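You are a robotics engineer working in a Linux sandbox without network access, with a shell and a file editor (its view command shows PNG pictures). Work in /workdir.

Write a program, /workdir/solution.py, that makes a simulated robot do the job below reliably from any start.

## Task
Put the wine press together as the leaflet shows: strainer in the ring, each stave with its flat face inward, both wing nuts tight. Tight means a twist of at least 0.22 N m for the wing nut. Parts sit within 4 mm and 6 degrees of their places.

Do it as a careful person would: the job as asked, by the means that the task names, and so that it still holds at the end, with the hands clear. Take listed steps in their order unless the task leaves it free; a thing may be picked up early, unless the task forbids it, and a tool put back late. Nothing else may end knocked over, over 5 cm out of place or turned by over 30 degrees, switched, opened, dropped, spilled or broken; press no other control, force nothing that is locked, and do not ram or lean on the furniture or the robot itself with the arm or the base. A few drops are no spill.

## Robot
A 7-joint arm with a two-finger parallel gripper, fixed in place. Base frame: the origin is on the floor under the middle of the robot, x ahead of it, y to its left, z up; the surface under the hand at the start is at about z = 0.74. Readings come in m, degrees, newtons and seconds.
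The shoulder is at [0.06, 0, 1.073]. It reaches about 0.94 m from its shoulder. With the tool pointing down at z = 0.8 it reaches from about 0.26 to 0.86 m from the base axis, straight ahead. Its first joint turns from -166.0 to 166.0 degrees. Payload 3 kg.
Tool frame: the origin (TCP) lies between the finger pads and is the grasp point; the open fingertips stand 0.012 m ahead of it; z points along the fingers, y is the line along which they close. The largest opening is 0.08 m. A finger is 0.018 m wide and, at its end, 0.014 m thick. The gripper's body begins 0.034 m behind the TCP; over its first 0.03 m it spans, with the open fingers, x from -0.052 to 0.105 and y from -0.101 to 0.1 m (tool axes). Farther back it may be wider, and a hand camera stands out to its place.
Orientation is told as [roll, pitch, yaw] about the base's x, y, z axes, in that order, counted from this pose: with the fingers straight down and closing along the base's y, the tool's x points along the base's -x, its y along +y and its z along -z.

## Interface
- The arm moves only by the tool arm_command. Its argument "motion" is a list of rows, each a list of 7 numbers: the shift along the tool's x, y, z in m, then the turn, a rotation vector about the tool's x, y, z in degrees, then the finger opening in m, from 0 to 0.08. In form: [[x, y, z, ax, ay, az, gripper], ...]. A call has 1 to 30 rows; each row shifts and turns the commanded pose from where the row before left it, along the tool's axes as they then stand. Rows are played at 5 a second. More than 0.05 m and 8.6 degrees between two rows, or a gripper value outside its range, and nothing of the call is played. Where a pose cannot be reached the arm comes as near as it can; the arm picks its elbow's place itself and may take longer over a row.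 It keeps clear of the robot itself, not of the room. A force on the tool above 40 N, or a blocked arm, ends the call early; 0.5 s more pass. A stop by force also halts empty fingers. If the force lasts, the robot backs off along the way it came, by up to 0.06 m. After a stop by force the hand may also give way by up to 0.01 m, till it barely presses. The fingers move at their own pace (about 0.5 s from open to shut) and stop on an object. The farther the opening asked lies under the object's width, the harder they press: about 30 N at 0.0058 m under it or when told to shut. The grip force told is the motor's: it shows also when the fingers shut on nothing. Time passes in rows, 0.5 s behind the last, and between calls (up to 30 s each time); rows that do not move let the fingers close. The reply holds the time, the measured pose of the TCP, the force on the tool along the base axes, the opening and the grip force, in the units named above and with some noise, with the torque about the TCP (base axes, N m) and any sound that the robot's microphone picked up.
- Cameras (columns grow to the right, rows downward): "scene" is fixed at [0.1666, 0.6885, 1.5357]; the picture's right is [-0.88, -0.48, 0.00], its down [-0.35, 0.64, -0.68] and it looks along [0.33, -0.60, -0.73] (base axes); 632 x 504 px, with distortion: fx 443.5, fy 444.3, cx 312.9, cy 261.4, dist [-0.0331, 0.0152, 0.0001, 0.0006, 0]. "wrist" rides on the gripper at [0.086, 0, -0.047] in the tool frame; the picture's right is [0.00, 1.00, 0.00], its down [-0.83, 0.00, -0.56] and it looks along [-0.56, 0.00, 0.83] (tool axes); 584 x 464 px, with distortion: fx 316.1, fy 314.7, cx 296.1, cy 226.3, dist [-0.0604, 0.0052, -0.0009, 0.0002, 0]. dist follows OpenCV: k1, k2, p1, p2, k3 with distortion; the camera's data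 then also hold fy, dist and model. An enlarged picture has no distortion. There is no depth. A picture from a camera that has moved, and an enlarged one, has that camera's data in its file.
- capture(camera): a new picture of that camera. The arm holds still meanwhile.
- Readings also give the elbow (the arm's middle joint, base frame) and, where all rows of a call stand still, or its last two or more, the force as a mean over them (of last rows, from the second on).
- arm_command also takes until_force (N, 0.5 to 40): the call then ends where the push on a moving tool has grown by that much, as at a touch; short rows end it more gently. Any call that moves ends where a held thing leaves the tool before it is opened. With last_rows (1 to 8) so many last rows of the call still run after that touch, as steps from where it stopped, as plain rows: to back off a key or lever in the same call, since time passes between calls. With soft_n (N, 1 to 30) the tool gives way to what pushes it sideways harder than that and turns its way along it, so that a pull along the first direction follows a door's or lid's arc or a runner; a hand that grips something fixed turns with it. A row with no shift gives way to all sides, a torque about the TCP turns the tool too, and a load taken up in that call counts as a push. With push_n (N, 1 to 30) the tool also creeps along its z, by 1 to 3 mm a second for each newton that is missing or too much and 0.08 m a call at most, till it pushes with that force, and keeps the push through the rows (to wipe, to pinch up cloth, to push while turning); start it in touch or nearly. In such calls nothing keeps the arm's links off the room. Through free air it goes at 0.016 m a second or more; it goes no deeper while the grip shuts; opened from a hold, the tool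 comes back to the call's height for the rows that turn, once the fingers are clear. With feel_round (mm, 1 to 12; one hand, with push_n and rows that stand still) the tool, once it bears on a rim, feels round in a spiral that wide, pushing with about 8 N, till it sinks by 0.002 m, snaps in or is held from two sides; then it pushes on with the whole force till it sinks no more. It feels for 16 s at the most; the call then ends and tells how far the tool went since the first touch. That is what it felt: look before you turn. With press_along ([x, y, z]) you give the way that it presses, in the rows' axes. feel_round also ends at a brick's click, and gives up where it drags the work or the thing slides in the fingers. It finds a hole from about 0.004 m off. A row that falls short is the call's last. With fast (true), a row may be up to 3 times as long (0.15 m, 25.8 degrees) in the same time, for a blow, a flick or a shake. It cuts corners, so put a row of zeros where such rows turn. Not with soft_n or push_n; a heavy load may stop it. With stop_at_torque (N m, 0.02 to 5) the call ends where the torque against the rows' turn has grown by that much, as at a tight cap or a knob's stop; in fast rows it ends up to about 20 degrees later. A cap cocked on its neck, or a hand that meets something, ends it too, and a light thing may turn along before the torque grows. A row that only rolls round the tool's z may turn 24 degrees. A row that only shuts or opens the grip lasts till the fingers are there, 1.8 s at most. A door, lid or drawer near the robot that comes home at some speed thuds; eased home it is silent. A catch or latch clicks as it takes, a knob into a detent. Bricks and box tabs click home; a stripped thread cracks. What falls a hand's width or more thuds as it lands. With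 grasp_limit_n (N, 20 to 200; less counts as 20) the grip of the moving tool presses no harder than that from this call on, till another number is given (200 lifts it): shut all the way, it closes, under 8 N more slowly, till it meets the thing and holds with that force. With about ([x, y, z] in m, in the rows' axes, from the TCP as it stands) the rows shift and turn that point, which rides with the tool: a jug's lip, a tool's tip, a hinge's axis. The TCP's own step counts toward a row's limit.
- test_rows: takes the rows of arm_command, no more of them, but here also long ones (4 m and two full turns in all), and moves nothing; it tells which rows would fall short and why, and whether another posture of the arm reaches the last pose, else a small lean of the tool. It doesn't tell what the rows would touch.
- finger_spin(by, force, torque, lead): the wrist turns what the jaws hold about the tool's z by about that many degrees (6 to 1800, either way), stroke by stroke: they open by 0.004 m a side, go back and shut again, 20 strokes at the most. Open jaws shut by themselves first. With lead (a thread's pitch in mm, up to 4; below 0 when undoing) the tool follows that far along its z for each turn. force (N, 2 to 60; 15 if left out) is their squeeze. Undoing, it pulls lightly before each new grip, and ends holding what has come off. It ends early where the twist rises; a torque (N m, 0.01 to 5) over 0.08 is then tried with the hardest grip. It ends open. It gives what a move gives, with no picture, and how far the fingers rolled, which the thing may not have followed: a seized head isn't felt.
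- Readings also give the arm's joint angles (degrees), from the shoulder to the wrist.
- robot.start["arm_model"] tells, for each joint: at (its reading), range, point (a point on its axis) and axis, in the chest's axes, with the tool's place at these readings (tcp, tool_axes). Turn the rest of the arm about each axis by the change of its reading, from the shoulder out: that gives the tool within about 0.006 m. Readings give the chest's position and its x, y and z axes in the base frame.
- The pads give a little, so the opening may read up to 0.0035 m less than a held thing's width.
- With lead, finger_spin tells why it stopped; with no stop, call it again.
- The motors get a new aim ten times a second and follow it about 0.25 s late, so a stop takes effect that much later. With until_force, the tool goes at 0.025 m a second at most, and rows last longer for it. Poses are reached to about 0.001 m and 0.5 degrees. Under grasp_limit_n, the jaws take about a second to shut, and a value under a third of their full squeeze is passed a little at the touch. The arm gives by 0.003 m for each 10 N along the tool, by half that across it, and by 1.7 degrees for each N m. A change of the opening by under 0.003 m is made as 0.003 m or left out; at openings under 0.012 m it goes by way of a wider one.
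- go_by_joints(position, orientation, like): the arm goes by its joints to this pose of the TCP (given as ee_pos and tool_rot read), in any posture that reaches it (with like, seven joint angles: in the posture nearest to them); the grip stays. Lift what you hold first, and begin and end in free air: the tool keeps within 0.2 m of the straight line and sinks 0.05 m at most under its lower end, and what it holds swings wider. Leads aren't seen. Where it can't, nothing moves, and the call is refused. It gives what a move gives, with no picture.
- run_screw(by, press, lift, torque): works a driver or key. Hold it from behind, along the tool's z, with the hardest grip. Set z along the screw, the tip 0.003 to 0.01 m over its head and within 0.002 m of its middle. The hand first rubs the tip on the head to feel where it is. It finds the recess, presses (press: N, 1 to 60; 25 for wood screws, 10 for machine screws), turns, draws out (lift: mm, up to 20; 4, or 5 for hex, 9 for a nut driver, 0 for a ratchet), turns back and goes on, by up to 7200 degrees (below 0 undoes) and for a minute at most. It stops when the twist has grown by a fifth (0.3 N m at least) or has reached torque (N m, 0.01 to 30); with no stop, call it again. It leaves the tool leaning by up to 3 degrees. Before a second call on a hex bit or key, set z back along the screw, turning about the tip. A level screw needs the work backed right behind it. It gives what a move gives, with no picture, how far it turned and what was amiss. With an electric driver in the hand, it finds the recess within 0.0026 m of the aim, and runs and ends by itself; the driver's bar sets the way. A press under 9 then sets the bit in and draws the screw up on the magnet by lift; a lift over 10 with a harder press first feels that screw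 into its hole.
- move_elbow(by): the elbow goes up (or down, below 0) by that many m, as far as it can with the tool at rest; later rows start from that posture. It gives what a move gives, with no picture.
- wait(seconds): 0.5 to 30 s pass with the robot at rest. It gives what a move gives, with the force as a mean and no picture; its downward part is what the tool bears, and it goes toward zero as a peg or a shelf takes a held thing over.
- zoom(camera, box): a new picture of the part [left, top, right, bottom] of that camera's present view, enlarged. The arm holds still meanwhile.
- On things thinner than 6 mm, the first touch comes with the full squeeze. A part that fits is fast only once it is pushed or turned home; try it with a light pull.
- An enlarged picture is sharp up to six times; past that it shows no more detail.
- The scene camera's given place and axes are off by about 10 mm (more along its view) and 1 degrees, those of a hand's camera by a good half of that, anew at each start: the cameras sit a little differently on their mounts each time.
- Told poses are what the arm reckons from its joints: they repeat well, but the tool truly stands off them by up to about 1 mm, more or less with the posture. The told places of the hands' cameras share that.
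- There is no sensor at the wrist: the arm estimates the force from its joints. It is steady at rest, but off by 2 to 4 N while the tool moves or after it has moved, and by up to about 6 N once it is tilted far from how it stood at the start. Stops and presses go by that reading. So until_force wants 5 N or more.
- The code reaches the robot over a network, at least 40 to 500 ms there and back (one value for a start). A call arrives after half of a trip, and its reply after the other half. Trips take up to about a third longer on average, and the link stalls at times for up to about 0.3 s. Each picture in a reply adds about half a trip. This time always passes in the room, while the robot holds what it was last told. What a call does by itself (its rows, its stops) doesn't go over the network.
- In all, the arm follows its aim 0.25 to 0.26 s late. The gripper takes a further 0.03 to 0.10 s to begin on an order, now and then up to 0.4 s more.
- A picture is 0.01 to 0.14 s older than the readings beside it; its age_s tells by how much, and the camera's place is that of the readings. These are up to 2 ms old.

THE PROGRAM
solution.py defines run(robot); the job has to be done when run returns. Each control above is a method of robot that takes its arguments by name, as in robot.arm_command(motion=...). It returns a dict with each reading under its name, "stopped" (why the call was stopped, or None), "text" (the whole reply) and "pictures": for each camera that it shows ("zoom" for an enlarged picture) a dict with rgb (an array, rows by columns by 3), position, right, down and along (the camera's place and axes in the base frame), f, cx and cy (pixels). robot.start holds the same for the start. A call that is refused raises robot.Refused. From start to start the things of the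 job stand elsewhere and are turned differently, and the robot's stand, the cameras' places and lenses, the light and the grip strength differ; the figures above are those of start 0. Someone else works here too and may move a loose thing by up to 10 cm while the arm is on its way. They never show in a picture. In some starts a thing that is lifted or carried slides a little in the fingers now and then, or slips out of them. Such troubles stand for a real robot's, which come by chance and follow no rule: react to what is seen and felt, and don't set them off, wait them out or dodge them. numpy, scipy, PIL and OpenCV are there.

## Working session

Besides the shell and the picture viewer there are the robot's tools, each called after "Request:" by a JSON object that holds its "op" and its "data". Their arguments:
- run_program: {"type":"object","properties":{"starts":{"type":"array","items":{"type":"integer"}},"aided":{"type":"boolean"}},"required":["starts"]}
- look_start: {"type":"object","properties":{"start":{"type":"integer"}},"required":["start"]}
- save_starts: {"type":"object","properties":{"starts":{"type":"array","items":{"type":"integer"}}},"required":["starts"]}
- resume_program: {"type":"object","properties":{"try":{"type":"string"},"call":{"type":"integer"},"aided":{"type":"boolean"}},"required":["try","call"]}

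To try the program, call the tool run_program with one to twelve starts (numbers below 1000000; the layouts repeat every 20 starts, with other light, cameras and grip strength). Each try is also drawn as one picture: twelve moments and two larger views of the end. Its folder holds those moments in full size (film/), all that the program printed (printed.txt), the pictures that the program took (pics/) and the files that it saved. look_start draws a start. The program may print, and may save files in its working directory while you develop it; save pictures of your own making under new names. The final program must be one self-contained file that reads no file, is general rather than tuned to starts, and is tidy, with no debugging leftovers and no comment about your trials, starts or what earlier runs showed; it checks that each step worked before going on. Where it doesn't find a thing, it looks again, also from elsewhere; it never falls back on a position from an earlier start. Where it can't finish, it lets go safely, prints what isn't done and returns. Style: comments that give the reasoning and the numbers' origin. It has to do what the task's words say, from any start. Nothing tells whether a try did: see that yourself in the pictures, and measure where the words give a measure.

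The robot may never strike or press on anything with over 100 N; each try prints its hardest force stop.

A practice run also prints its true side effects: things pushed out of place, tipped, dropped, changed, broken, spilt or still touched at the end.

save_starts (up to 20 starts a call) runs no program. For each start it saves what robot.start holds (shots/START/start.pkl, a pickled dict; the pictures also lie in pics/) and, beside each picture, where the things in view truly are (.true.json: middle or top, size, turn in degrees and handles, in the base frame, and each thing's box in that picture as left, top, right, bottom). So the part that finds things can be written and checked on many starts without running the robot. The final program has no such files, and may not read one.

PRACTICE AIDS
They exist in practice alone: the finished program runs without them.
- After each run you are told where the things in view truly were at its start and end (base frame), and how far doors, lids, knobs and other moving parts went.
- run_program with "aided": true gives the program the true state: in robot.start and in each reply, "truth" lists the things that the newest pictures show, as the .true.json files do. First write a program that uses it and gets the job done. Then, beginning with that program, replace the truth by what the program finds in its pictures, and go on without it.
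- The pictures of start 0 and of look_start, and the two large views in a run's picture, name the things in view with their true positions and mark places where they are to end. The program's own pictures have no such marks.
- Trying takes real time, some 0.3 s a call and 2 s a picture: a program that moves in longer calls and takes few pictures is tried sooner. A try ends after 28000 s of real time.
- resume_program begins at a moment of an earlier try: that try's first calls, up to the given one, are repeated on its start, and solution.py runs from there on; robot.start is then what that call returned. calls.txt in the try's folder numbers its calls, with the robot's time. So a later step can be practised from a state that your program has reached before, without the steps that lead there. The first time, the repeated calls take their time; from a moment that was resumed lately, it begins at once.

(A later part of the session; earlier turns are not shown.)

```bash
cd /workdir && cat src/f_strays.py src/g_nuts.py src/h_job.py
```

```text
# --------------------------------------------------------------------- fallen staves

BAR_TURN = 5   # degrees between the directions in which bars are sought


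def bar_scores(picture, points, known):
    """For each direction in the picture, how much it looks like the middle of a stave at each point:
    a long straight edge 5 to 13 mm off on either side.  A stave has the rack's colour, so that only
    its edges tell it, and those of the known body do not count."""
    plain = np.ones(picture.size[::-1], np.float32)
    if known:
        edges = Edges(picture, known)
        for pixel, along in zip(edges.pixels, edges.along):
            cv2.line(plain, *np.rint([pixel - 4 * along, pixel + 4 * along]).astype(int), 0, 3)
    pixels = picture.project(points)
    scale, half = 0.001 / picture.pixel_size(points.mean(0)), 260   # the cells are millimetres
    square = np.stack(np.meshgrid(*[np.arange(-half, half + 1)] * 2), -1)
    scores = []
    for angle in range(0, 180, BAR_TURN):
        axes = turn(z=angle)[:2, :2]
        grid = (picture.size / 2 + scale * square @ axes.T).astype(np.float32)
        colours = cv2.blur(picture.sample(grid), (7, 1))
        edge = contrast(np.roll(colours, 1, 0) - np.roll(colours, -1, 0))
        edge = edge / (edge + 3 * FAINTEST_EDGE) * cv2.remap(plain, grid, None, cv2.INTER_LINEAR)
        lines = cv2.blur(cv2.dilate(edge, np.ones((3, 1))), (95, 1))
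        sides = cv2.dilate(np.maximum(lines - cv2.blur(lines, (1, 21)), 0), np.ones((9, 1)))
        bars = np.sqrt(np.roll(sides, 9, 0) * np.roll(sides, -9, 0))
        column, row = np.rint((pixels - picture.size / 2) @ axes / scale + half).clip(0, 2 * half).astype(int).T
        scores.append(bars[row, column])
    return np.array(scores).T


def bar_poses(pictures, points, floor, known, count=20):
    """Poses, about their middles, of the staves that several pictures agree on best, among the
    points and no lower than the floor."""
    scores = [bar_scores(picture, points, known) for picture in pictures]
    best = np.argsort(-sum(score.max(1) for score in scores))[:6000]
    points = points[best]
    ways = np.array([turn(z=yaw) @ turn(y=lean) for lean in range(90, -1, -6)
                     for yaw in np.arange(0, 360, 5 / np.sin(np.radians(max(lean, 1))))])
    total = 0
    for picture, score in zip(pictures, scores):
        slopes = np.stack([picture.project(points + 0.001 * d) - picture.project(points) for d in np.eye(3)], -1)
        du, dv = (slopes @ ways[:, :3, 2].T).transpose(1, 0, 2)
        index = np.rint(np.degrees(np.arctan2(dv, du)) / BAR_TURN).astype(int) % score.shape[1]
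        total = total + np.take_along_axis(score[best], index, 1)
    total[points[:, 2:] - STAVE_LENGTH / 2 * ways[:, 2, 2] < floor - 0.004] = 0
    poses = []
    for _ in range(count):
        i, k = np.unravel_index(total.argmax(), total.shape)
        poses.append(shift(*points[i]) @ ways[k])
        axis = ways[k, :3, 2]
        near = (norm(np.cross(points - points[i], axis)) < 0.012) & (norm(points - points[i]) < 0.04)
        total[np.ix_(near, np.abs(ways[:, :3, 2] @ axis) > 0.94)] = 0
    return poses


class Retriever(Handler):
    """A stave that slips may come to lie anyhow, on the rack or against it, so it is sought in space."""

    def stave_fit(self, stave, poses, spread, pictures):
        """The best (agreement, pose) of a stave near any of some poses; spread is in its own axes."""
        others, trials = bodies(other for other in self.known(stave) if not other.lost), [(0.0, poses[0])]
        for pose in poses:
            share, pose = self.fitted(stave, pose, spread, *pictures, frame=pose @ shift(*stave.middle))
            points = apply(pose, stave.points)
            shown = sum(np.mean(picture.inside(picture.project(points))) > 0.6 for picture in pictures)
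            # Its ends may be in a hole, of which the models know nothing.
            if (shown > 1 and points[:, 2].min() > self.table - 0.004
                    and distance(points[abs(stave.points[:, 2] - STAVE_LENGTH / 2) < 0.03], others).min() > -0.004):
                trials.append((share, pose))
        return max(trials, key=lambda trial: trial[0])

    def scan(self, stave, centre):
        """Likely poses of a stave within 0.14 m of a point of the table, from four pictures."""
        span = np.arange(-0.14, 0.141, 0.004)
        known = bodies(other for other in self.known(stave) if not other.lost)
        floor = centre + np.stack(np.meshgrid(span, span, [0.0]), -1).reshape(-1, 3)
        pictures = []
        for yaw, pitch in ((0, 34), (-75, 5), (45, 0), (165, 5)):
            self.look_at(centre, bearing(centre - SHOULDER) + yaw, pitch)
            pictures.append(self.arm.picture(centre + 1.3 * (floor - centre)))
        # It can be high up only where it has the press to lean on.
        points = np.vstack([floor + UP * z for z in np.arange(0.006, 0.125, 0.004)])
        points = points[(points[:, 2] < self.table + 0.075) | (norm((points - self.pan.centre())[:, :2]) < 0.1)]
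        bars = bar_poses(pictures, points[distance(points, known) > 0.002], self.table, known)
        tries = [[bar @ turn(z=roll) @ shift(*-stave.middle) for roll in range(0, 180, 45)] for bar in bars]
        holes = [self.rack.pose @ hole for hole in RACK_HOLES] + [self.ring.pose @ slot for slot in SLOTS]
        tries += [[hole] for hole in holes if norm((at(hole) - centre)[:2]) < 0.15]
        found = [self.stave_fit(stave, poses, [0.003, 0.003, 0.008, 3, 3, 12], pictures) for poses in tries]
        return [pose for share, pose in sorted(found, key=lambda trial: -trial[0])[:2] if share > 0.52]

    def identify(self, part, pose, spread=ROUGH):
        """A stave is seen from three sides, which tells its faces apart."""
        if part.shapes is not STAVE:
            return super().identify(part, pose, spread)
        part.pose, pictures = pose, []
        across = bearing(pose[:3, 2]) + 90 if 30 < lean_of(pose) < 150 else yaw_of(pose)
        for yaw, pitch in ((across, -5), (across + 90, 20), (across + 180, -5)):
            self.look_at(part.centre(), yaw, pitch)
            pictures.append(self.picture_of(part, 0.014))
        for spread in ([0.002, 0.002, 0.003, 3, 3, 6], [0.001, 0.001, 0.001, 1, 1, 2]):
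            share, pose = self.stave_fit(part, [pose, pose @ turn(z=180)], spread, pictures)
        if share < 0.6:   # models laid on the rack or on plank joints reach 0.55
            return False
        part.pose, part.lost = pose @ OTHER_END_UP if lean_of(pose) > 90 else pose, False
        return True

    def find(self, part, spread=ROUGH):
        if part.shapes is not STAVE:
            return super().find(part, spread)
        if part.carrier:
            super().find(part.carrier)
        fell = part.pose
        if not part.lost and self.identify(part, fell):
            return
        part.carrier, part.lost, scanned = None, True, []
        for centre in (at(fell), at(self.rack.pose), at(self.pan.pose)):
            centre = np.r_[centre[:2], self.table]
            if all(norm(centre - other) > 0.04 for other in scanned):
                if any(self.identify(part, pose) for pose in self.scan(part, centre)):
                    return
                scanned.append(centre)
        part.pose = fell
        super().find(part)


# ------------------------------------------------------------------------ wing nuts

THREAD_PITCH = 0.00125   # an 8 mm thread
TIGHT = 0.36             # N m; 0.22 is asked, and the arm's estimate may be off by 0.1
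WEDGE_FORCE = 20         # N, the softest grip there is; behind the wings it makes 0.5 to 0.6 N m


def crank_pose(hub, angle, yaw, side, wrist):
    """The pose in which one finger of the open hand bears on the wing that points along angle.

    hub is the point of the stud's axis at the fingertip's height.  The hand keeps its yaw, and the
    wrist stays where it is, a level offset from the axis, so that only the finger circles."""
    half = np.array([0.00875, 0.00675, 0])   # of the fingertip's section
    along, ahead = heading(angle - yaw), heading(angle - yaw - 90)
    # The fingertip's leading corner pushes 17 mm from the axis.  It changes over to the next
    # corner a little before the wing is parallel to the side between them.
    corner = half * np.tanh(3 * heading(angle - yaw - 100))
    middle = (0.017 - corner @ along) * along - (WING_HALF + half @ np.abs(ahead)) * ahead
    tip = hub + apply(turn(z=yaw), middle)
    back = hub + wrist + UP * (WRIST + FINGERTIP) - tip
    lean = np.degrees(np.cross(UP, back / norm(back)))
    return shift(*tip) @ turn(*lean) @ hand_down([0, 0, 0], yaw) @ shift(0, -side * (0.04 + half[1]), -FINGERTIP)


class NutFitter(Retriever):
    """The crossbar's handle leaves the hand a third of a turn at most.  So a nut is started on its
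    stud in the fingers, run down with one fingertip, and tightened in the fingers again."""

    def sight(self, part):
        if part in self.studs:   # alone it has too few edges to be told from its own thread
            return super().sight(self.crossbar) and self.measure(part, [0.001, 0.001, 0, 0, 0, 0])
        seen = super().sight(part)
        if part in self.nuts and lean_of(part.pose) > 45:
            # However it has rocked, the fingers take it level, or the lower one would meet the table.
            part.pose = part.pose @ turn(z=np.degrees(np.arctan(-part.pose[2, 0] / part.pose[2, 1])))
        return seen

    def start_nut(self, nut, stud):
        seat = Seat(stud, turns(shift(z=-0.003), 15), 0.003, twist=50)
        nut.attempts += 1
        self.install(nut, seat, lambda height: height < 0.0025 and self.thread_takes(seat.twist))
        self.let_go(0.012)
        nut.carrier = stud

    def thread_takes(self, twist):
        """Turn the held nut with a light push; True if it then withstands a light pull."""
        pushed, axis = shift(z=-0.0008) @ self.arm.aim, at(self.arm.pose @ self.grasp)
        turned = [swung(pushed, axis, -angle) for angle in np.linspace(0, twist, 11)[1:]]
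        if not self.arm.play(turned):
            raise Trouble("the wing nut would not turn")
        self.arm.rest()
        height = self.arm.pose[2, 3]
        self.arm.play(line(self.arm.aim, shift(z=0.005) @ self.arm.aim, 0.001), until_force=5)
        self.arm.rest()
        if self.arm.pose[2, 3] - height > 0.0025:
            self.arm.go(raised(self.arm.aim, height + 0.008))
            self.arm.go(raised(pushed, height + 0.008))
            return False
        self.arm.go(raised(self.arm.aim, height))
        return True

    def see_nut(self, nut, stud, yaw):
        """Measure a nut on its stud, with the wings near yaw; returns the gap under it."""
        self.arm.opening = 0.08
        self.look_at(at(stud.pose), None, 15)
        if not self.sight(self.crossbar):
            self.find(self.pan)
        nut.pose = level([*at(stud.pose)[:2], nut.pose[2, 3]], yaw)
        picture = self.picture_of(nut, 0.015)
        share, pose = max((self.fitted(nut, nut.pose @ turn(z=more), [0.001, 0.001, 0.0015, 0, 0, 12], picture)
                           for more in (0, -30, 30, 60, -60, 90)), key=lambda trial: trial[0])
        if share < SURE:
            nut.carrier, nut.lost = None, True
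            raise Trouble("the wing nut is not on its stud")
        nut.pose = pose
        return pose[2, 3] - self.crossbar.pose[2, 3] - BAR_TOP

    def crank(self, nut, angle):
        """Push a wing round by an angle; False if it met resistance before that."""
        def pose(turned, setting):
            hub = at(nut.pose) + UP * (0.0155 - THREAD_PITCH * max(turned, 0) / 360)
            return crank_pose(hub, yaw_of(nut.pose) - turned, *setting)

        outward = bearing(nut.centre() - self.pan.centre())
        # The last turn is the lowest, where the handle is most in the way.
        options = [(100 * norm(wrist), 0.08, [[pose(angle - back, setting) for back in range(360, 0, -45)]], setting)
                   for yaw in range(0, 360, 15) for side in (1, -1)
                   for wrist in [apply(turn(z=outward), [out, across, 0]) for out in (0.03, 0.06, 0, -0.04, -0.08)
                                 for across in (0, 0.06, -0.06, 0.12, -0.12)]
                   for setting in [(outward + yaw, side, wrist)]]
        _, self.arm.opening, _, setting = self.choose(options, nut, nut.carrier, self.pan)
        first = pose(-35, setting)   # well behind the wing
        self.travel(shift(z=0.02) @ first)
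        if self.arm.feel(first):
            raise Trouble("the finger did not get in behind the wing")
        turned = np.arange(-20, angle + 20, 20)
        poses = [pose(t, setting) for t in turned]
        done = self.arm.play(poses, until_force=9)
        self.arm.go(raised(self.arm.aim, self.arm.aim[2, 3] + 0.02))
        reached = turned[np.argmin([norm((at(p) - at(self.arm.pose))[:2]) for p in poses])]
        return done, yaw_of(nut.pose) - reached

    def tighten(self, nut):
        """Shut the fingers aslant behind the wings, which drives them on by up to 20 degrees; returns
        the torque that took.  The arm is at rest meanwhile, when its reading is at its best."""
        options = []
        for half, lean, way in itertools.product((0, 180), range(0, 48, 8), range(0, 360, 30)):
            # From 32 degrees behind, the fingers' edges meet the wings just inside their tips.  A
            # leaning finger is broader.
            hand = turn(*lean * heading(way)) @ hand_down([0, 0, 0], yaw_of(nut.pose) + half - 90 + 32 + 0.4 * lean)
            tool = shift(*at(nut.pose) + 0.016 * UP) @ hand @ shift(z=-0.004)
            options.append((0.2 * lean, 0.054, [[tool @ shift(z=-0.07), tool]]))
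        _, opening, ((approach, tool),) = self.choose(options, nut)
        self.arm.opening = opening
        self.travel(approach)
        if self.descend(tool):
            self.arm.play(line(self.arm.aim, approach, 0.01))
            raise Trouble("the fingers did not get round the wing nut")
        torques = []
        for width, limit in ((opening, 200), (0.0, WEDGE_FORCE), (opening, 200)):
            self.arm.grip(width, limit)
            self.arm.rest()
            torques.append(self.arm.reply["ft_torque"][2])
        self.arm.go(approach, pace=0.015)
        return torques[1] - (torques[0] + torques[2]) / 2

    def fit_nut(self, stud):
        nut = next((nut for nut in self.nuts if nut.carrier is stud), None)
        if nut is None:
            nut = self.held or min((nut for nut in self.nuts if nut.carrier is None), key=lambda nut: nut.attempts)
            if self.held is None:
                self.find(nut)
            self.start_nut(nut, stud)
        yaw, loose = yaw_of(nut.pose), True
        for _ in range(16):
            gap = self.see_nut(nut, stud, yaw)
            if loose or gap > 0.0015:
                loose, yaw = self.crank(nut, 360 * np.clip(gap / THREAD_PITCH + 1, 2, 4))
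            else:
                torque = self.tighten(nut)
                if torque > TIGHT:
                    return
                loose, yaw = torque < 0.08, yaw_of(nut.pose) - 15
        raise Trouble("the wing nut does not get tight")


# -------------------------------------------------------------------------- the job

# The task allows 4 mm and 6 degrees; a margin is kept for the error of measuring.
GAP_ALLOWED, ANGLE_ALLOWED = 0.003, 4.5


class Job(NutFitter):

    def __init__(self, arm):
        super().__init__(arm)
        ring, pan = self.ring, self.pan
        self.seats = {
            ring: Seat(pan, turns(shift(z=PAN_FLOOR), 30), PAN_RIM - PAN_FLOOR, (0.0, 0.005)),
            self.strainer: Seat(ring, turns(STANDING, 30), RING_HEIGHT),
            self.hoop: Seat(ring, turns(shift(z=SLOT_FLOOR + HOOP_STEP), 30), STAVE_LENGTH - HOOP_STEP, (0.009,)),
            self.crossbar: Seat(pan, turns(shift(z=POST_SHOULDER - BAR_BOTTOM), 180), STUD_TOP - POST_SHOULDER,
                                vantage=(0.05, 0.04, -0.04))}
        self.slots = [Seat(ring, [slot], RING_HEIGHT - SLOT_FLOOR, (0.0, 0.004, 0.008, 0.0115)) for slot in SLOTS]

    def get_bearings(self):
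        if not self.spots:
            self.survey()
        self.calibrate()
        self.find(self.pan)
        for stud, x in zip(self.studs, (POST_X, -POST_X)):
            stud.pose, stud.carrier = self.pan.pose @ shift(x, 0, STUD_TOP), self.pan
        self.find(self.crossbar)
        self.count_staves()

    def inspect(self, part, seat):
        """Measure a part that was let go in its seat; returns its shift and angle from there."""
        seated = min(map(seat.placed, seat.poses), key=lambda pose: norm(as_step(inv(pose) @ part.pose)[3:]))
        self.arm.go(raised(self.arm.aim, self.arm.aim[2, 3] + 0.02))
        self.arm.rest()
        picture = self.picture_of(part, 0.012)
        share, pose = max((self.fitted(part, pose, [0.001, 0.001, 0.002, 1.5, 1.5, 1.5], picture)
                           for pose in (seated, shift(z=0.006) @ seated)), key=lambda trial: trial[0])
        if share < SURE:
            part.lost = True
            raise Trouble(f"the {part.name} is not to be seen in its place")
        part.pose = pose
        return seat.miss(part)

    def mount(self, part, seat):
        part.attempts += 1
        self.install(part, seat)
        self.let_go()
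        for _ in range(5):
            gap, angle = self.inspect(part, seat)
            if norm(gap) < GAP_ALLOWED and angle < ANGLE_ALLOWED:
                part.carrier = seat.carrier
                return
            if not 0.001 < gap[2] < seat.entry:
                break
            # It hangs on its way down, and is pressed where it stands highest.
            points = part.cloud()
            top = apply(part.pose, [0, 0, STAVE_LENGTH]) if part.shapes is STAVE else points[points[:, 2].argmax()]
            self.press(top, gap[2] + 0.004, 10)
        raise Trouble(f"the {part.name} does not sit in its place")

    def mount_stave(self, seat):
        """A fallen stave goes first, since it is in the way; if it cannot be got at, it waits until the rack
        is emptier.  Of those in the rack the far ones go first, while the near ones need not be reached over."""
        waiting = sorted((stave for stave in self.staves if stave.carrier is not self.ring),
                         key=lambda stave: (stave.attempts, stave.carrier is not None, -norm(stave.centre() - SHOULDER)))
        for stave in waiting:
            with contextlib.suppress(Stuck):
                if self.held in (None, stave):
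                    return self.mount(stave, seat)
        raise Stuck("no stave can be brought to the slot")

    def steps(self):
        def mounting(part):
            return part.name, functools.partial(self.mount, part, self.seats[part])

        return [("finding the parts", self.get_bearings), mounting(self.ring), mounting(self.strainer),
                *[(f"stave {i + 1}", functools.partial(self.mount_stave, slot)) for i, slot in enumerate(self.slots)],
                mounting(self.hoop), mounting(self.crossbar),
                *[(f"wing nut {i + 1}", functools.partial(self.fit_nut, stud)) for i, stud in enumerate(self.studs)]]

    def persist(self, name, action, tries=10):
        """Do a step, and again from what is then seen if it goes wrong; False if it never works."""
        for self.setbacks in range(tries):
            try:
                if self.setbacks:
                    self.recover()
                if self.held and self.setbacks % 2 == 0:   # a fresh grip may do better
                    self.set_down(self.held)
                action()
                return True
            except (Trouble, self.arm.robot.Refused) as trouble:
                print(f"{name}: {trouble}")
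        return False

    def withdraw(self):
        """Set down what is still held, and take the hand up and back, clear of everything."""
        self.recover()
        if self.held:
            self.set_down(self.held)
        self.travel(drawn_in(raised(self.arm.aim, self.ceiling() + 0.15), 0.4))

    def release(self):
        """The last resort: lower the held part until something bears it, and open the fingers."""
        self.descend(raised(self.arm.aim, self.table + self.hang(self.arm.aim) - 0.002))
        self.let_go()


def run(robot):
    job = Job(Arm(robot))
    undone = list(itertools.dropwhile(lambda step: job.persist(*step), job.steps()))
    if not job.persist("clearing the hand", job.withdraw, 2) and job.held:
        job.persist("letting go", job.release, 2)
    print("Not done: " + ", ".join(name for name, _ in undone) if undone else "The wine press is assembled.")
```

```bash
cd /workdir && for f in dev/ed.py dev/lib.py dev/dbg.py dev/e5.py dev/e9.py dev/sim.py dev/layouts.py; do echo "#### $f"; cat $f; done; nproc; free -g
```

```text
#### dev/ed.py
import os
os.chdir('/workdir')
def sub(f,a,b):
    s=open(f).read(); assert s.count(a)>=1,(f,a); open(f,'w').write(s.replace(a,b,1))
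def span(f,a,b,new):
    s=open(f).read(); i=s.index(a); j=s.index(b,i) if b else len(s); open(f,'w').write(s[:i]+new+s[j:])
A,B,C,D,E_,S,F,G=['src/'+n for n in ('a_geometry.py','b_vision.py','c_arm.py','d_bench.py','e_handler.py','f_strays.py','g_nuts.py','h_job.py')]
#### dev/lib.py
import glob,pickle,json,sys,os
sys.path.insert(0,'/workdir')
from mont import mont
for f in sorted(glob.glob('/workdir/src/[a-y]_*.py')): exec(compile(open(f).read(),f,'exec'))
np.set_printoptions(precision=4,suppress=True,linewidth=200)
def rgb(pic): return np.clip(np.exp(pic.log)-16,0,255).astype(np.uint8)[:,:,::-1].copy()
def draw(pic,body,others=(),im=None,col=None):
    im=rgb(pic) if im is None else im; e=Edges(pic,body,others)
    if len(e.points)==0: return im
    limit=max(1.0,0.00035/pic.pixel_size(e.points[0]));o,f=e.nearest(2.5*limit)
    for u,ok in zip(e.pixels,f&(abs(o)<limit)): cv2.circle(im,tuple((u*16).astype(int)),18,col or ((0,255,0) if ok else (255,0,255)),-1,cv2.LINE_AA,4)
    return im
def loadpic(path,corr=None):
    d=json.load(open(path[:-4]+'.json'));d['rgb']=cv2.imread(path)[:,:,::-1]; return Picture(d,corr)
SH={'pan':PAN,'ring':RING,'strainer':STRAINER,'rack':RACK,'hoop':HOOP,'crossbar':CROSSBAR,'wing nut':NUT,'stave':STAVE,'stud':STUD}
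class Run:
    def __init__(s,name):
        s.dir=glob.glob(f'/workdir/runs/{name}*')[0]; s.fits=pickle.load(open(s.dir+'/fits.pkl','rb'))
        s.files=[f for f in sorted(glob.glob(s.dir+'/pics/*.png'),key=lambda f:int(f.split('/')[-1].split('_')[0])) if '/000_' not in f and 'scene' not in f]
    def get(s,n,name=None):
        f=[f for f in s.fits if f[0]==n and name in(None,f[1])][-1]
        pic=loadpic(s.files[n-1],f[4]); pic.screen=place(hand_shapes(f[6])[:4],f[5]); pic.tool=f[5]
        return pic,f[2],[i for nm,T in f[8] for i in place(SH[nm],T)]
#### dev/dbg.py


# ---- development only
import pickle, time, traceback
np.set_printoptions(precision=4,suppress=True,linewidth=200)
SHOTS=[]; LOG=open('log.txt','w'); CUR={}
def log(*t):
    a=CUR.get('arm'); print(f"{a.reply['time']:6.1f}" if a else '',*t,file=LOG,flush=True)
def rgb(pic): return np.clip(np.exp(pic.log)-16,0,255).astype(np.uint8)[:,:,::-1].copy()
def draw(pic,body,others=(),im=None,col=None):
    im=rgb(pic) if im is None else im
    if not body: return im
    e=Edges(pic,body,others)
    if len(e.points)==0: return im
    limit=max(1.0,0.00035/pic.pixel_size(e.points[0]));o,f=e.nearest(2.5*limit)
    for u,ok in zip(e.pixels,f&(abs(o)<limit)): cv2.circle(im,tuple((u*16).astype(int)),18,col or ((0,255,0) if ok else (255,0,255)),-1,cv2.LINE_AA,4)
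    return im
def snap(name,pic,body=(),others=()):
    n=f'{len(SHOTS):03d}_{name.replace(" ","")}'; cv2.imwrite(n+'.jpg',draw(pic,body,others),[1,85]);SHOTS.append(name); return n
def state(a):
    l=a.reply; return f"p {at(a.pose)} pol {polar(a.pose)[3:].round(0)} F {l['contact_force']} T {l['ft_torque']} w {l['gripper_width']} {(l['stopped'] or '')[:50]}"
def say(a,*t): log(*t,'|',state(a))
def P(T): return f'[{at(T).round(4)} yaw {yaw_of(T):.1f} lean {lean_of(T):.1f}]'
def D(A,B):
    d=as_step(inv(A)@B); return f'{((at(B)-at(A))*1e3).round(1)}{d[3:].round(1)}'
def wrapm(cls,name,after):
    f=getattr(cls,name)
    def g(self,*a,**k):
        t=time.time()
        try: r=f(self,*a,**k)
        except Trouble as e: log('!!',name,e); raise
        after(self,r,time.time()-t,*a,**k); return r
    setattr(cls,name,g)
_init=Arm.__init__
def _i(self,robot): _init(self,robot); CUR['arm']=self
Arm.__init__=_i
_pic=Arm.picture
def _p(self,points=None):
    p=_pic(self,points); CUR['n']=CUR.get('n',0)+1; p.n=CUR['n']; return p
Arm.picture=_p
FITS=[]
def _fit(self,r,dt,part,pose,spread,picture,*more,frame=None):
    others=bodies(self.known(*self.family(part)))+(moved(bodies(self.family(part)[1:]),r[1]@inv(part.pose)) if part.pose is not None else [])
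    if len(more)==3 and r[0]<.5: return
    n=snap(part.name,picture,place(part.shapes,r[1]),others) if not more or r[0]>.55 else ''
    FITS.append((picture.n,part.name,r[1],r[0],self.arm.correction,self.arm.pose,self.arm.width,part is self.held,[(o.name,o.pose) for o in self.known(part)]))
    log('  fit',n,'pic',picture.n,'HELD' if part is self.held else '',round(r[0],2),D(pose,r[1]),P(r[1]))
wrapm(Bench,'fitted',_fit)
wrapm(Bench,'choose',lambda s,r,dt,*a,**k: log('  choose',f'{dt:.1f}s cost {r[0]:.0f} open {r[1]:.3f}',[polar(l[-1])[[1,3,4,5]].round(2).tolist() for l in r[2]]))
wrapm(Arm,'feel',lambda s,r,dt,pose,*a,**k: say(s,'  feel',r,'left',((at(pose)-at(s.pose))*1e3).round(1)))
wrapm(Arm,'grip',lambda s,r,dt,o,*a: say(s,'  grip',o,s.reply['finger_force']))
wrapm(Arm,'untwist',lambda s,r,dt,g: say(s,'  UNTWIST',D(g,s.pose),s.reply['joint angles']))
for _n in ('scan','identify','set_down','crank','tighten','see_nut','thread_takes','recover','find','take','bring','set_in','let_go','calibrate','survey','count_staves','press','inspect','review'):
    for _c in (Bench,Handler,Retriever,NutFitter,Job):
        if _n in _c.__dict__: wrapm(_c,_n,lambda s,r,dt,*a,_n=_n,**k: log(_n,getattr(a[0],'name','') if a else '',f'{dt:.0f}s',r if _n in('identify','inspect','review','crank','tighten','see_nut','thread_takes') else ''))
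def dump(): pickle.dump(FITS,open('fits.pkl','wb'))
_play=Arm.play
def _pl(self,poses,**k):
    r=_play(self,poses,**k)
    if not r and not (k.get('until_force')==6): say(self,'  STOP',len(poses),k)
    if 'heard' in self.reply['text'] or 'sound' in self.reply['text']: log('  SOUND',[l for l in self.reply['text'].split('\n') if 'heard' in l or 'sound' in l])
    return r
Arm.play=_pl
#### dev/e5.py

_steps=Job.steps
def _s(self):
    def logged(name,action):
        def go(): log('=====',name,self.setbacks); action()
        return name,go
    return [logged(*s) for s in _steps(self) if not any(s[0].startswith(k) for k in SKIP)]
Job.steps=_s
_run=run
SKIP=('ring','strainer','stave','hoop')
def run(robot):
    t=time.time()
    try: _run(robot)
    except Exception: print(traceback.format_exc()[-900:])
    dump(); print('real',round(time.time()-t))
#### dev/e9.py

DROPS={3:(0.0,1),7:(0.18,2),13:(0.06,0)}
_bring=Handler.bring
def _b(self,seat):
    a=self.arm
    if self.held.name=='stave' and seat.carrier:
        CUR['k']=CUR.get('k',0)+1
        if CUR['k'] in DROPS:
            h,extra=DROPS[CUR['k']]
            top=raised(a.aim,a.aim[2,3]+h+.004); way=line(a.aim,top)
            more=arc(top,raised(level(at(self.pan.pose))@shift(z=top[2,3]-.74)@turn(y=180)@turn(z=90),top[2,3])) if h>.1 else [top@shift(.006*k,.004*k) for k in (1,1,1,1,1)]
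            n=len(way)+extra; way=(way+more)[:n+3]; rows=a.rows(way)
            for r in rows[n-1:]: r[6]=0.03
            a.note(a.robot.arm_command(motion=rows)); a.aim=a.pose; a.opening=.03; a.go(raised(a.aim,a.aim[2,3]+.02)); a.grip(0.0)
            raise Trouble('injected drop')
    return _bring(self,seat)
Handler.bring=_b
def _idt(self,r,dt,part,*a,**k):
    if part.name=='stave' and r:
        t=self.arm.robot.capture(camera='wrist').get('truth',[]); CUR['n']+=1
        t=[(round(norm(np.array(q['centre'])-part.centre())*1e3,1),q['tilt'],q['yaw']) for q in t if 'oak' in q['name']]
        log('  TRUTH',min(t,default=None),'believed',P(part.pose))
wrapm(Retriever,'identify',_idt)
#### dev/sim.py
from lib import *
import time
class FA(Arm):
    def __init__(s,pose,width):
        s.pose=s.aim=pose; s.width=width; s.opening=.03; s.asked=0
        s.mount=np.eye(4); s.mount[:3,:3]=np.array([[0,1,0],[-.83,0,-.56],[-.56,0,.83]]).T; s.mount[:3,3]=.086,0,-.047
    def reaches(s,p): s.asked+=1; return True
def state(run,n,name):
    """Job as it stood at a fit; returns job, part"""
    R=Run(run); f=[f for f in R.fits if f[0]==n and f[1]==name][-1]
    j=Job(FA(f[5],f[6])); pool=j.loose+j.staves+j.studs
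    def give(nm,T):
        p=next(p for p in pool if p.name==nm and p.pose is None); p.pose=T; return p
    part=give(name,f[2])
    for nm,T in f[8]: give(nm,T)
    j.table=j.pan.pose[2,3]
    ps=[loadpic(x,np.zeros(6)) for x in R.files[:4]]
    from t4 import screen
    [screen(p) for p in ps]; views=[(p,p.eye*[1,1,0]+[0,0,.74]) for p in ps[:3]]
    j.tint=np.median(np.vstack([(lambda c,s,_:chroma(c[s]))(*flat_view(p,s,.15,.01)) for p,s in views]),0)
    j.map_table(views,bearing(ps[1].eye-SHOULDER)); j.look_at=lambda *a:None; j.arm.picture=lambda:ps[3]; j.map_stands(ps[:3]); del j.look_at,j.arm.picture
    return j,part
class Done(Exception): pass
def plan(j,f,*a):
    ch=j.choose
    def c(o,*b):
        o=list(o); t=time.time()
        try: r=ch(o,*b)
        except Stuck: print('  stuck',len(o),round(time.time()-t,1)); raise Done
        print('  options',len(o),round(time.time()-t,1),'s cost',round(r[0]),'open',r[1],[polar(l[-1])[[1,3,4,5]].round(2).tolist() for l in r[2]]); j.last=r; raise Done
    j.choose=c
    try: f(*a)
    except Done: pass
    del j.choose
#### dev/layouts.py
from lib import *
def truth(i):
    T={}
    for c in('scene','wrist'):
        for t in json.load(open(f'/workdir/shots/{i}/pics/000_{c}.true.json'))['things']:
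            L=T.setdefault(t['name'],[])
            if not any(norm(np.array(t['centre'])-o['centre'])<.005 for o in L): L.append(t)
    return T
def panpose(i):
    t=truth(i)['press pan'][0]; return level([*t['centre'][:2],.74],t['yaw'])@shift(y=.0125)
if __name__=='__main__':
  for i in range(20):
    pan=panpose(i);o=[]
    for s in(1,-1):
        p=apply(pan,[s*.104,0,0])-[.06,0,0];o.append((norm(p[:2]).round(3),round(wrap(yaw_of(pan)+90*(1-s)-bearing(p)))))
    T=truth(i);R=lambda n:[round(float(max(norm(np.array(t['centre'][:2])-[.06,0]) for t in T[n])),2)] if n in T else None
    print(i,at(pan)[:2].round(3),sorted(o,reverse=True),'stave',R('oak stave'),'str',R('round strainer'),'hoop',R('basket hoop'),'bar',R('press crossbar'),'ring',R('stave ring'))
2
               total        used        free      shared  buff/cache   available
Mem:               3           0           3           0           0           3
Swap:              0           0           0
```

```bash
cd /workdir && ls runs | tail -8 && grep -n "=====" runs/027_start6/log.txt | head -40 && awk '/===== wing nut 1 0/{f=1} f' runs/027_start6/log.txt | cut -c1-190 | grep -v "^ *[0-9.]* *fit" | head -120
```

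```text
024_start5
024_start8
024_start9
025_start15
025_start6
026_start11
027_start15
027_start6
1:   0.0 ===== finding the parts 0
76:  96.1 ===== crossbar 0
89: 117.9 ===== crossbar 1
120: 161.9 ===== wing nut 1 0
293: 454.6 ===== wing nut 1 1
353: 535.5 ===== wing nut 1 2
379: 563.2 ===== wing nut 1 3
406: 596.6 ===== wing nut 1 4
432: 623.1 ===== wing nut 1 5
458: 648.9 ===== wing nut 1 6
484: 676.6 ===== wing nut 1 7
510: 704.8 ===== wing nut 1 8
536: 729.8 ===== wing nut 1 9
 161.9 ===== wing nut 1 0
 161.9   choose 0.3s cost 0 open 0.027 [[0.58, 0.02, -0.01, 34.0]]
 165.5 identify wing nut 3s True
 165.5 identify wing nut 3s True
 165.5 find wing nut 3s 
 165.5 find wing nut 3s 
 165.5   choose 29.2s cost 130 open 0.044 [[0.53, 110.21, -0.57, -0.83], [0.51, 19.42, 0.0, -0.0], [0.51, -70.0, 28.19, 10.26]]
 190.1 review  1s True
 200.5   feel False left [-0.2 -0.3 -0.3] | p [0.5479 0.2184 0.7559] pol [110.   0.  -1.] F [0.2, 0.7, 0.8] T [-0.04, 0.02, -0.05] w 0.044 
 207.2   grip 0.0 30.7 | p [0.5479 0.2185 0.7559] pol [110.   0.  -1.] F [0.2, 0.9, 0.5] T [-0.06, 0.01, -0.03] w 0.0139 
 208.7 take wing nut 56s 
 208.7   choose 1.0s cost 100 open 0.020 [[0.5, 110.04, -0.01, -0.26], [0.51, 20.0, -10.26, 28.19]]
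 213.4 review  1s True
 213.4 bring  10s 
 220.2   feel False left [0.1 0.3 0.5] | p [0.5573 0.0854 0.7626] pol [110.  -1.   0.] F [1.1, 0.7, 0.0] T [-0.23, 0.2, -0.07] w 0.0138 
 223.9   feel False left [-0.6  0.2 -2.4] | p [0.5576 0.0855 0.756 ] pol [110.  -1.  -0.] F [2.1, -0.8, 4.0] T [-0.11, -0.07, -0.01] w 0.0138 
 225.0 set_in  25s 
 227.6   grip 0.026 0.0 | p [0.5576 0.0856 0.7562] pol [110.  -1.   0.] F [1.0, 0.0, 0.0] T [-0.12, -0.03, -0.15] w 0.0258 
 228.9 let_go  3s 
 228.9   choose 0.2s cost 0 open 0.026 [[0.49, 115.53, -30.68, -14.65]]
 233.6 identify wing nut 4s True
 233.6 identify wing nut 4s True
 233.6 find wing nut 4s 
 233.6 find wing nut 4s 
 233.6 set_down wing nut 89s 
 233.6   choose 25.2s cost 130 open 0.044 [[0.51, 111.02, -2.58, -0.49], [0.5, 79.89, 14.77, -2.63], [0.51, -10.0, 5.21, 29.54]]
 255.5 review  1s True
 255.5   choose 3.2s cost 4 open 0.058 [[0.52, 200.51, -7.08, 18.93], [0.51, 79.57, -54.09, 9.96]]
 264.5 review  1s True
 275.0   feel False left [-0.1 -0.1  0. ] | p [0.5717 0.0972 0.7556] pol [201.  -7.  18.] F [1.3, 1.3, 0.1] T [-0.23, -0.01, 0.04] w 0.0578 
 277.8   grip 0.0 30.3 | p [0.5717 0.0973 0.7557] pol [201.  -7.  18.] F [1.3, 1.2, 0.1] T [-0.22, -0.01, 0.05] w 0.044 
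 279.1 take wing nut 47s 
 279.1   choose 0.6s cost 4 open 0.050 [[0.51, 79.58, -54.33, 9.86]]
 287.6 review  1s True
 287.6 bring  9s 
 294.9   feel False left [-0.4 -0.6  0.2] | p [0.5626 0.093  0.7708] pol [ 80. -54.  10.] F [1.4, -0.3, -0.7] T [-0.28, -0.03, -0.18] w 0.044 
 300.7   feel True left [-1.  -0.2 -2.5] | p [0.5632 0.0926 0.7645] pol [ 79. -54.  10.] F [0.4, -0.5, 0.9] T [-0.29, -0.11, -0.18] w 0.044 stopped in row 1: the force on the tool changed by
 301.9 set_in  22s 
 304.0   grip 0.056 0.0 | p [0.5632 0.0926 0.7645] pol [ 80. -54.  10.] F [0.8, 0.2, -0.4] T [-0.41, -0.04, -0.25] w 0.0561 
 305.6 let_go  3s 
 305.6   choose 0.2s cost 0 open 0.056 [[0.51, 85.08, -33.87, 2.92]]
 310.7 identify wing nut 5s True
 310.7 identify wing nut 5s True
 310.7 find wing nut 5s 
 310.7 find wing nut 5s 
 310.7 set_down wing nut 76s 
 310.7   choose 2.1s cost 0 open 0.058 [[0.51, 66.31, 18.31, -8.04], [0.42, -16.42, -5.65, -19.18]]
 317.6 review  1s True
 328.0   feel False left [-0.7  0.4 -0.2] | p [0.5619 0.0943 0.7642] pol [66. 18. -8.] F [-0.5, -0.1, -0.1] T [-0.05, -0.02, 0.1] w 0.0592 
 330.2   grip 0.0 30.9 | p [0.5619 0.0944 0.7642] pol [66. 18. -8.] F [-0.4, -0.1, -0.1] T [-0.06, -0.02, 0.11] w 0.0452 
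 331.7 take wing nut 17s 
 331.7   choose 0.5s cost 0 open 0.051 [[0.42, 13.61, 4.71, -19.44]]
 336.8 review  1s True
 336.8 bring  9s 
 343.1   feel False left [-0.  -0.1  0.1] | p [0.3853 0.2725 0.9684] pol [65. 18. -8.] F [-0.6, 0.5, 0.5] T [-0.1, -0.07, 0.04] w 0.0452 
 349.2   feel True left [ 0.3 -0.1 -4. ] | p [0.3848 0.273  0.9605] pol [65. 18. -8.] F [0.3, 0.1, -1.0] T [-0.01, 0.05, 0.05] w 0.0452 stopped in row 2: the force on the tool changed by
 355.7   STOP 6 {'until_force': 5} | p [0.3838 0.273  0.9603] pol [ 15.   5. -19.] F [4.5, 1.6, -0.2] T [-0.27, 0.01, -0.02] w 0.0452 stopped in row 3: the force on the tool changed by
 357.7 thread_takes  10s True
 357.7 set_in  34s 
 359.9   grip 0.057 0.1 | p [0.3829 0.2733 0.9601] pol [ 15.   5. -19.] F [0.3, 0.3, -1.7] T [0.07, 0.08, 0.03] w 0.0571 
 361.4 let_go  2s 
 361.4   choose 0.2s cost 0 open 0.080 [[0.44, 29.17, -7.31, 13.1]]
 365.1 see_nut wing nut 4s 0.007813295927601424
 365.1   choose 2.7s cost 3 open 0.080 [[0.45, 0.94, 2.64, -13.58]]
 374.0   feel False left [ 0.7 -0.2  0.9] | p [0.4292 0.2471 0.9779] pol [  1.   2. -13.] F [1.3, 0.8, -0.8] T [-0.11, -0.05, -0.05] w 0.0801 
 376.1   feel False left [ 0.5 -0.5  0.8] | p [0.4294 0.2474 0.958 ] pol [  1.   2. -13.] F [0.6, 0.4, -0.1] T [-0.27, -0.05, -0.04] w 0.0801 
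 401.7 crank wing nut 34s (True, np.float64(-754.9070106511562))
 401.7   choose 0.2s cost 0 open 0.080 [[0.44, 0.01, -0.0, 15.0]]
 405.4 see_nut wing nut 4s 0.004137629794298367
 405.4   choose 2.5s cost 3 open 0.080 [[0.44, 1.17, 2.18, -13.47]]
 413.7   feel False left [-0.6  0.3 -0.4] | p [0.4302 0.244  0.9764] pol [  1.   2. -13.] F [0.6, 1.2, -1.1] T [-0.2, 0.0, 0.06] w 0.0801 
 415.8   feel False left [-0.8  0.4 -0.3] | p [0.4304 0.2439 0.9563] pol [  1.   2. -13.] F [0.3, 1.1, -0.5] T [-0.18, -0.08, 0.0] w 0.0801 
 428.4   STOP 74 {'until_force': 9} | p [0.4285 0.2505 0.9529] pol [  1.   2. -13.] F [1.1, 0.9, -1.6] T [-0.26, -0.01, 0.05] w 0.0801 stopped in row 7: the force on the tool changed by
 429.5 crank wing nut 21s (False, np.float64(-1061.9592185733704))
 429.5   choose 0.2s cost 0 open 0.080 [[0.44, 0.01, -0.0, 15.0]]
 433.1 see_nut wing nut 4s 0.0018343725519340132
 433.1   choose 2.3s cost 3 open 0.080 [[0.39, 21.83, -3.4, -3.71]]
 442.0   feel False left [-0.7 -0.5 -0.9] | p [0.3489 0.3139 0.9747] pol [ 18.   3. -13.] F [0.1, 0.2, -0.3] T [-0.11, -0.1, 0.11] w 0.0801 
 444.1   feel False left [ 0.5 -0.9 -0.2] | p [0.3477 0.3143 0.954 ] pol [ 18.   3. -13.] F [0.1, 0.4, -1.4] T [-0.05, -0.03, 0.04] w 0.0801 
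 445.7   STOP 47 {'until_force': 9} | p [0.3556 0.3065 0.9515] pol [ 20.  -1. -13.] F [-0.3, -0.1, -1.5] T [-0.1, 0.06, 0.08] w 0.0801 stopped in row 4: the force on the tool changed by
 446.8 crank wing nut 10s (False, np.float64(10.19057000166861))
 446.8   choose 0.2s cost 0 open 0.080 [[0.44, 29.17, -7.31, 13.1]]
 451.3 !! see_nut the wing nut is not on its stud
 454.6 recover  1s 
 454.6 ===== wing nut 1 1
 454.6   choose 0.2s cost 0 open 0.080 [[0.7, 86.39, -33.93, 2.14]]
 460.5 identify wing nut 5s True
 460.5 identify wing nut 5s True
 460.5 find wing nut 5s 
 460.5 find wing nut 5s 
 460.5   choose 5.6s cost 100 open 0.058 [[0.7, 55.2, 1.54, 3.27], [0.51, -69.42, -0.0, -0.0], [0.51, -70.0, 28.19, 10.26]]
 469.2 review  1s True
 479.8   feel False left [-0.2  0.1 -0.3] | p [0.7561 0.0622 0.7561] pol [56.  0. -1.] F [1.2, 0.9, 0.2] T [-0.23, 0.26, 0.12] w 0.058 
 482.6   grip 0.0 30.9 | p [0.7561 0.0622 0.7561] pol [56.  0. -1.] F [1.3, 0.7, 0.2] T [-0.22, 0.25, 0.12] w 0.0452 
 484.1 take wing nut 19s 
 484.1   choose 0.7s cost 100 open 0.051 [[0.51, 49.56, -0.18, -0.11], [0.51, 50.0, -22.98, 19.28]]
 489.0 review  1s True
 489.0 bring  7s 
 495.9   feel False left [0.1 0.9 0.3] | p [0.5639 0.0919 0.7636] pol [50. -0. -1.] F [1.2, -0.1, 0.4] T [0.01, 0.11, 0.07] w 0.0452 
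 500.7   feel False left [ 0.1 -0.1 -1.2] | p [0.564  0.093  0.7559] pol [50. -0. -1.] F [2.2, 1.6, 1.8] T [-0.27, 0.07, 0.09] w 0.0452 
 501.8 set_in  17s 
 503.9   grip 0.057 0.1 | p [0.5633 0.0926 0.7545] pol [50. -0. -1.] F [1.2, 1.9, 0.3] T [-0.15, 0.09, -0.07] w 0.0571 
 505.1 let_go  2s 
 505.1   choose 0.4s cost 0 open 0.057 [[0.51, 85.07, -33.87, 2.92]]
 510.9 identify wing nut 5s True
 510.9 identify wing nut 5s True
 510.9 find wing nut 5s 
 510.9 find wing nut 5s 
 510.9 set_down wing nut 43s 
 510.9   choose 3.5s cost 14 open 0.058 [[0.51, 48.66, -23.2, 19.8], [0.51, -70.23, -30.11, -10.82]]
 517.7 review  1s True
 528.3   feel False left [ 0.1 -0.  -0.4] | p [0.563  0.0984 0.7585] pol [ 49. -18.  16.] F [0.9, 1.0, 0.0] T [-0.15, 0.07, -0.07] w 0.0571 
 530.8   grip 0.0 30.8 | p [0.5629 0.0985 0.7583] pol [ 49. -18.  16.] F [0.8, 0.6, 0.2] T [-0.26, 0.07, 0.01] w 0.0105 
 533.1   grip 0.058 0.1 | p [0.5629 0.0985 0.7583] pol [ 49. -18.  16.] F [0.8, 0.5, 0.2] T [-0.26, 0.08, 0.01] w 0.0576 
 533.1 !! take the fingers did not close on the wing nut
 533.1 !! set_down the fingers did not close on the wing nut
 535.5 recover  1s 
 535.5 ===== wing nut 1 2
 535.5   choose 0.2s cost 0 open 0.058 [[0.46, 27.27, -15.58, 30.22]]
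 540.7 identify wing nut 4s True
```

```bash
cd /workdir && python3 dev/layouts.py && cat shots/0/pics/000_scene.true.json | head -c 2500
```

```text
0 [ 0.5   -0.038] [(np.float64(0.537), 21), (np.float64(0.351), -147)] stave [0.7] str [0.34] hoop [0.49] bar None ring [0.34]
1 [0.373 0.448] [(np.float64(0.594), 58), (np.float64(0.514), -102)] stave [0.73] str [0.41] hoop [0.66] bar None ring [0.54]
2 [0.386 0.302] [(np.float64(0.497), -54), (np.float64(0.411), 102)] stave [0.73] str [0.67] hoop [0.59] bar None ring [0.44]
3 [0.356 0.376] [(np.float64(0.495), 75), (np.float64(0.485), -80)] stave [0.72] str [0.66] hoop [0.66] bar None ring [0.48]
4 [0.307 0.295] [(np.float64(0.471), -30), (np.float64(0.31), 130)] stave [0.66] str [0.37] hoop [0.59] bar None ring [0.45]
5 [ 0.493 -0.034] [(np.float64(0.539), -1), (np.float64(0.331), 178)] stave [0.72] str [0.5] hoop [0.57] bar None ring [0.41]
6 [0.46  0.346] [(np.float64(0.633), 3), (np.float64(0.425), -176)] stave [0.78] str [0.8] hoop [0.61] bar None ring [0.53]
7 [0.375 0.422] [(np.float64(0.568), 62), (np.float64(0.504), -97)] stave [0.7] str [0.46] hoop [0.69] bar None ring [0.51]
8 [0.37 0.44] [(np.float64(0.627), -29), (np.float64(0.455), 139)] stave [0.73] str [0.45] hoop [0.71] bar None ring [0.57]
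9 [0.577 0.096] [(np.float64(0.56), 66), (np.float64(0.512), -92)] stave [0.72] str [0.39] hoop [0.68] bar None ring [0.51]
10 [ 0.361 -0.351] [(np.float64(0.567), 2), (np.float64(0.359), -177)] stave [0.78] str [0.48] hoop [0.54] bar None ring [0.42]
11 [0.326 0.382] [(np.float64(0.499), 65), (np.float64(0.453), -90)] stave [0.71] str [0.65] hoop [0.67] bar None ring [0.49]
12 [ 0.51  -0.041] [(np.float64(0.556), 4), (np.float64(0.348), -173)] stave [0.77] str [0.44] hoop [0.58] bar None ring [0.37]
13 [0.313 0.437] [(np.float64(0.544), 63), (np.float64(0.485), -95)] stave [0.66] str [0.4] hoop [0.71] bar None ring [0.54]
14 [0.447 0.416] [(np.float64(0.602), 66), (np.float64(0.552), -93)] stave [0.8] str [0.56] hoop [0.64] bar None ring [0.51]
15 [0.583 0.454] [(np.float64(0.796), 4), (np.float64(0.589), -174)] stave [0.77] str [0.5] hoop [0.63] bar None ring [0.47]
16 [0.409 0.436] [(np.float64(0.663), -4), (np.float64(0.455), 175)] stave [0.72] str [0.43] hoop [0.65] bar None ring [0.54]
17 [0.405 0.43 ] [(np.float64(0.588), 65), (np.float64(0.534), -94)] stave [0.74] str [0.44] hoop [0.63] bar None ring [0.48]
18 [0.383 0.419] [(np.float64(0.633), -2), (np.float64(0.425), 177)] stave [0.64] str [0.74] hoop [0.66] bar None ring [0.59]
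19 [0.378 0.484] [(np.float64(0.602), 72), (np.float64(0.575), -87)] stave [0.82] str [0.75] hoop [0.72] bar None ring [0.58]
{"time_s": 0.0, "things": [{"name": "press pan", "centre": [0.504, -0.05, 0.838], "size": [0.236, 0.198, 0.196], "yaw": 21.0, "tilt": 0, "foot_top_z": [0.74, 0.936], "box": [290, 182, 391, 274]}, {"name": "stave ring", "centre": [0.352, 0.17, 0.75], "size": [0.136, 0.136, 0.02], "yaw": -94.0, "tilt": 0, "foot_top_z": [0.74, 0.76], "box": [323, 304, 388, 364]}, {"name": "round strainer", "centre": [0.288, -0.254, 0.756], "size": [0.093, 0.093, 0.032], "yaw": 176.0, "tilt": 0, "foot_top_z": [0.74, 0.772], "box": [429, 215, 464, 240]}, {"name": "oak stave", "centre": [0.46, -0.297, 0.798], "size": [0.013, 0.024, 0.105], "yaw": -162.0, "tilt": 0, "foot_top_z": [0.746, 0.851], "box": [391, 163, 399, 197]}, {"name": "oak stave", "centre": [0.477, -0.35, 0.798], "size": [0.013, 0.024, 0.105], "yaw": -162.0, "tilt": 0, "foot_top_z": [0.746, 0.851], "box": [392, 152, 401, 184]}, {"name": "oak stave", "centre": [0.495, -0.403, 0.798], "size": [0.013, 0.024, 0.105], "yaw": -162.0, "tilt": 0, "foot_top_z": [0.746, 0.851], "box": [393, 141, 402, 171]}, {"name": "oak stave", "centre": [0.512, -0.457, 0.798], "size": [0.013, 0.024, 0.105], "yaw": -162.0, "tilt": 0, "foot_top_z": [0.746, 0.851], "box": [394, 131, 403, 162]}, {"name": "oak stave", "centre": [0.509, -0.281, 0.798], "size": [0.013, 0.024, 0.105], "yaw": -162.0, "tilt": 0, "foot_top_z": [0.746, 0.851], "box": [372, 161, 380, 194]}, {"name": "oak stave", "centre": [0.527, -0.334, 0.798], "size": [0.013, 0.024, 0.105], "yaw": -162.0, "tilt": 0, "foot_top_z": [0.746, 0.851], "box": [377, 150, 382, 180]}, {"name": "oak stave", "centre": [0.544, -0.387, 0.798], "size": [0.013, 0.024, 0.105], "yaw": -162.0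, "tilt": 0, "foot_top_z": [0.746, 0.851], "box": [378, 140, 383, 170]}, {"name": "oak stave", "centre": [0.561, -0.44, 0.798], "size": [0.013, 0.024, 0.105], "yaw": -162.0, "tilt": 0, "foot_top_z": [0.746, 0.851], "box": [380, 130, 385, 159]}, {"name": "oak stave", "centre": [0.559, -0.265, 0.798], "size": [0.013, 0.024, 0.105], "yaw": -162.0, "tilt": 0, "foot_top_z": [0.746, 0.851], "box": [353, 159, 361, 192]}, {"name": "oak stave", "centre": [0.576, -0.318, 0.798], "size": [0.013, 0.024, 0.105], "yaw": -162.0, "tilt": 0, "foot_top_z": [0.746, 0.851], "box": [357, 148, 363, 180]}, {"name": "oak stave", "centre": [0.593, -0.371, 0.798], "size": [0.013, 0.024, 0.105], "yaw": -162.0, "tilt": 0, "foot_top_z": [0.746, 0.851], "box": [360, 138, 366, 168]}, {"name": "oak stave", "centre": [0.611, -0.424, 0.798], "size
```

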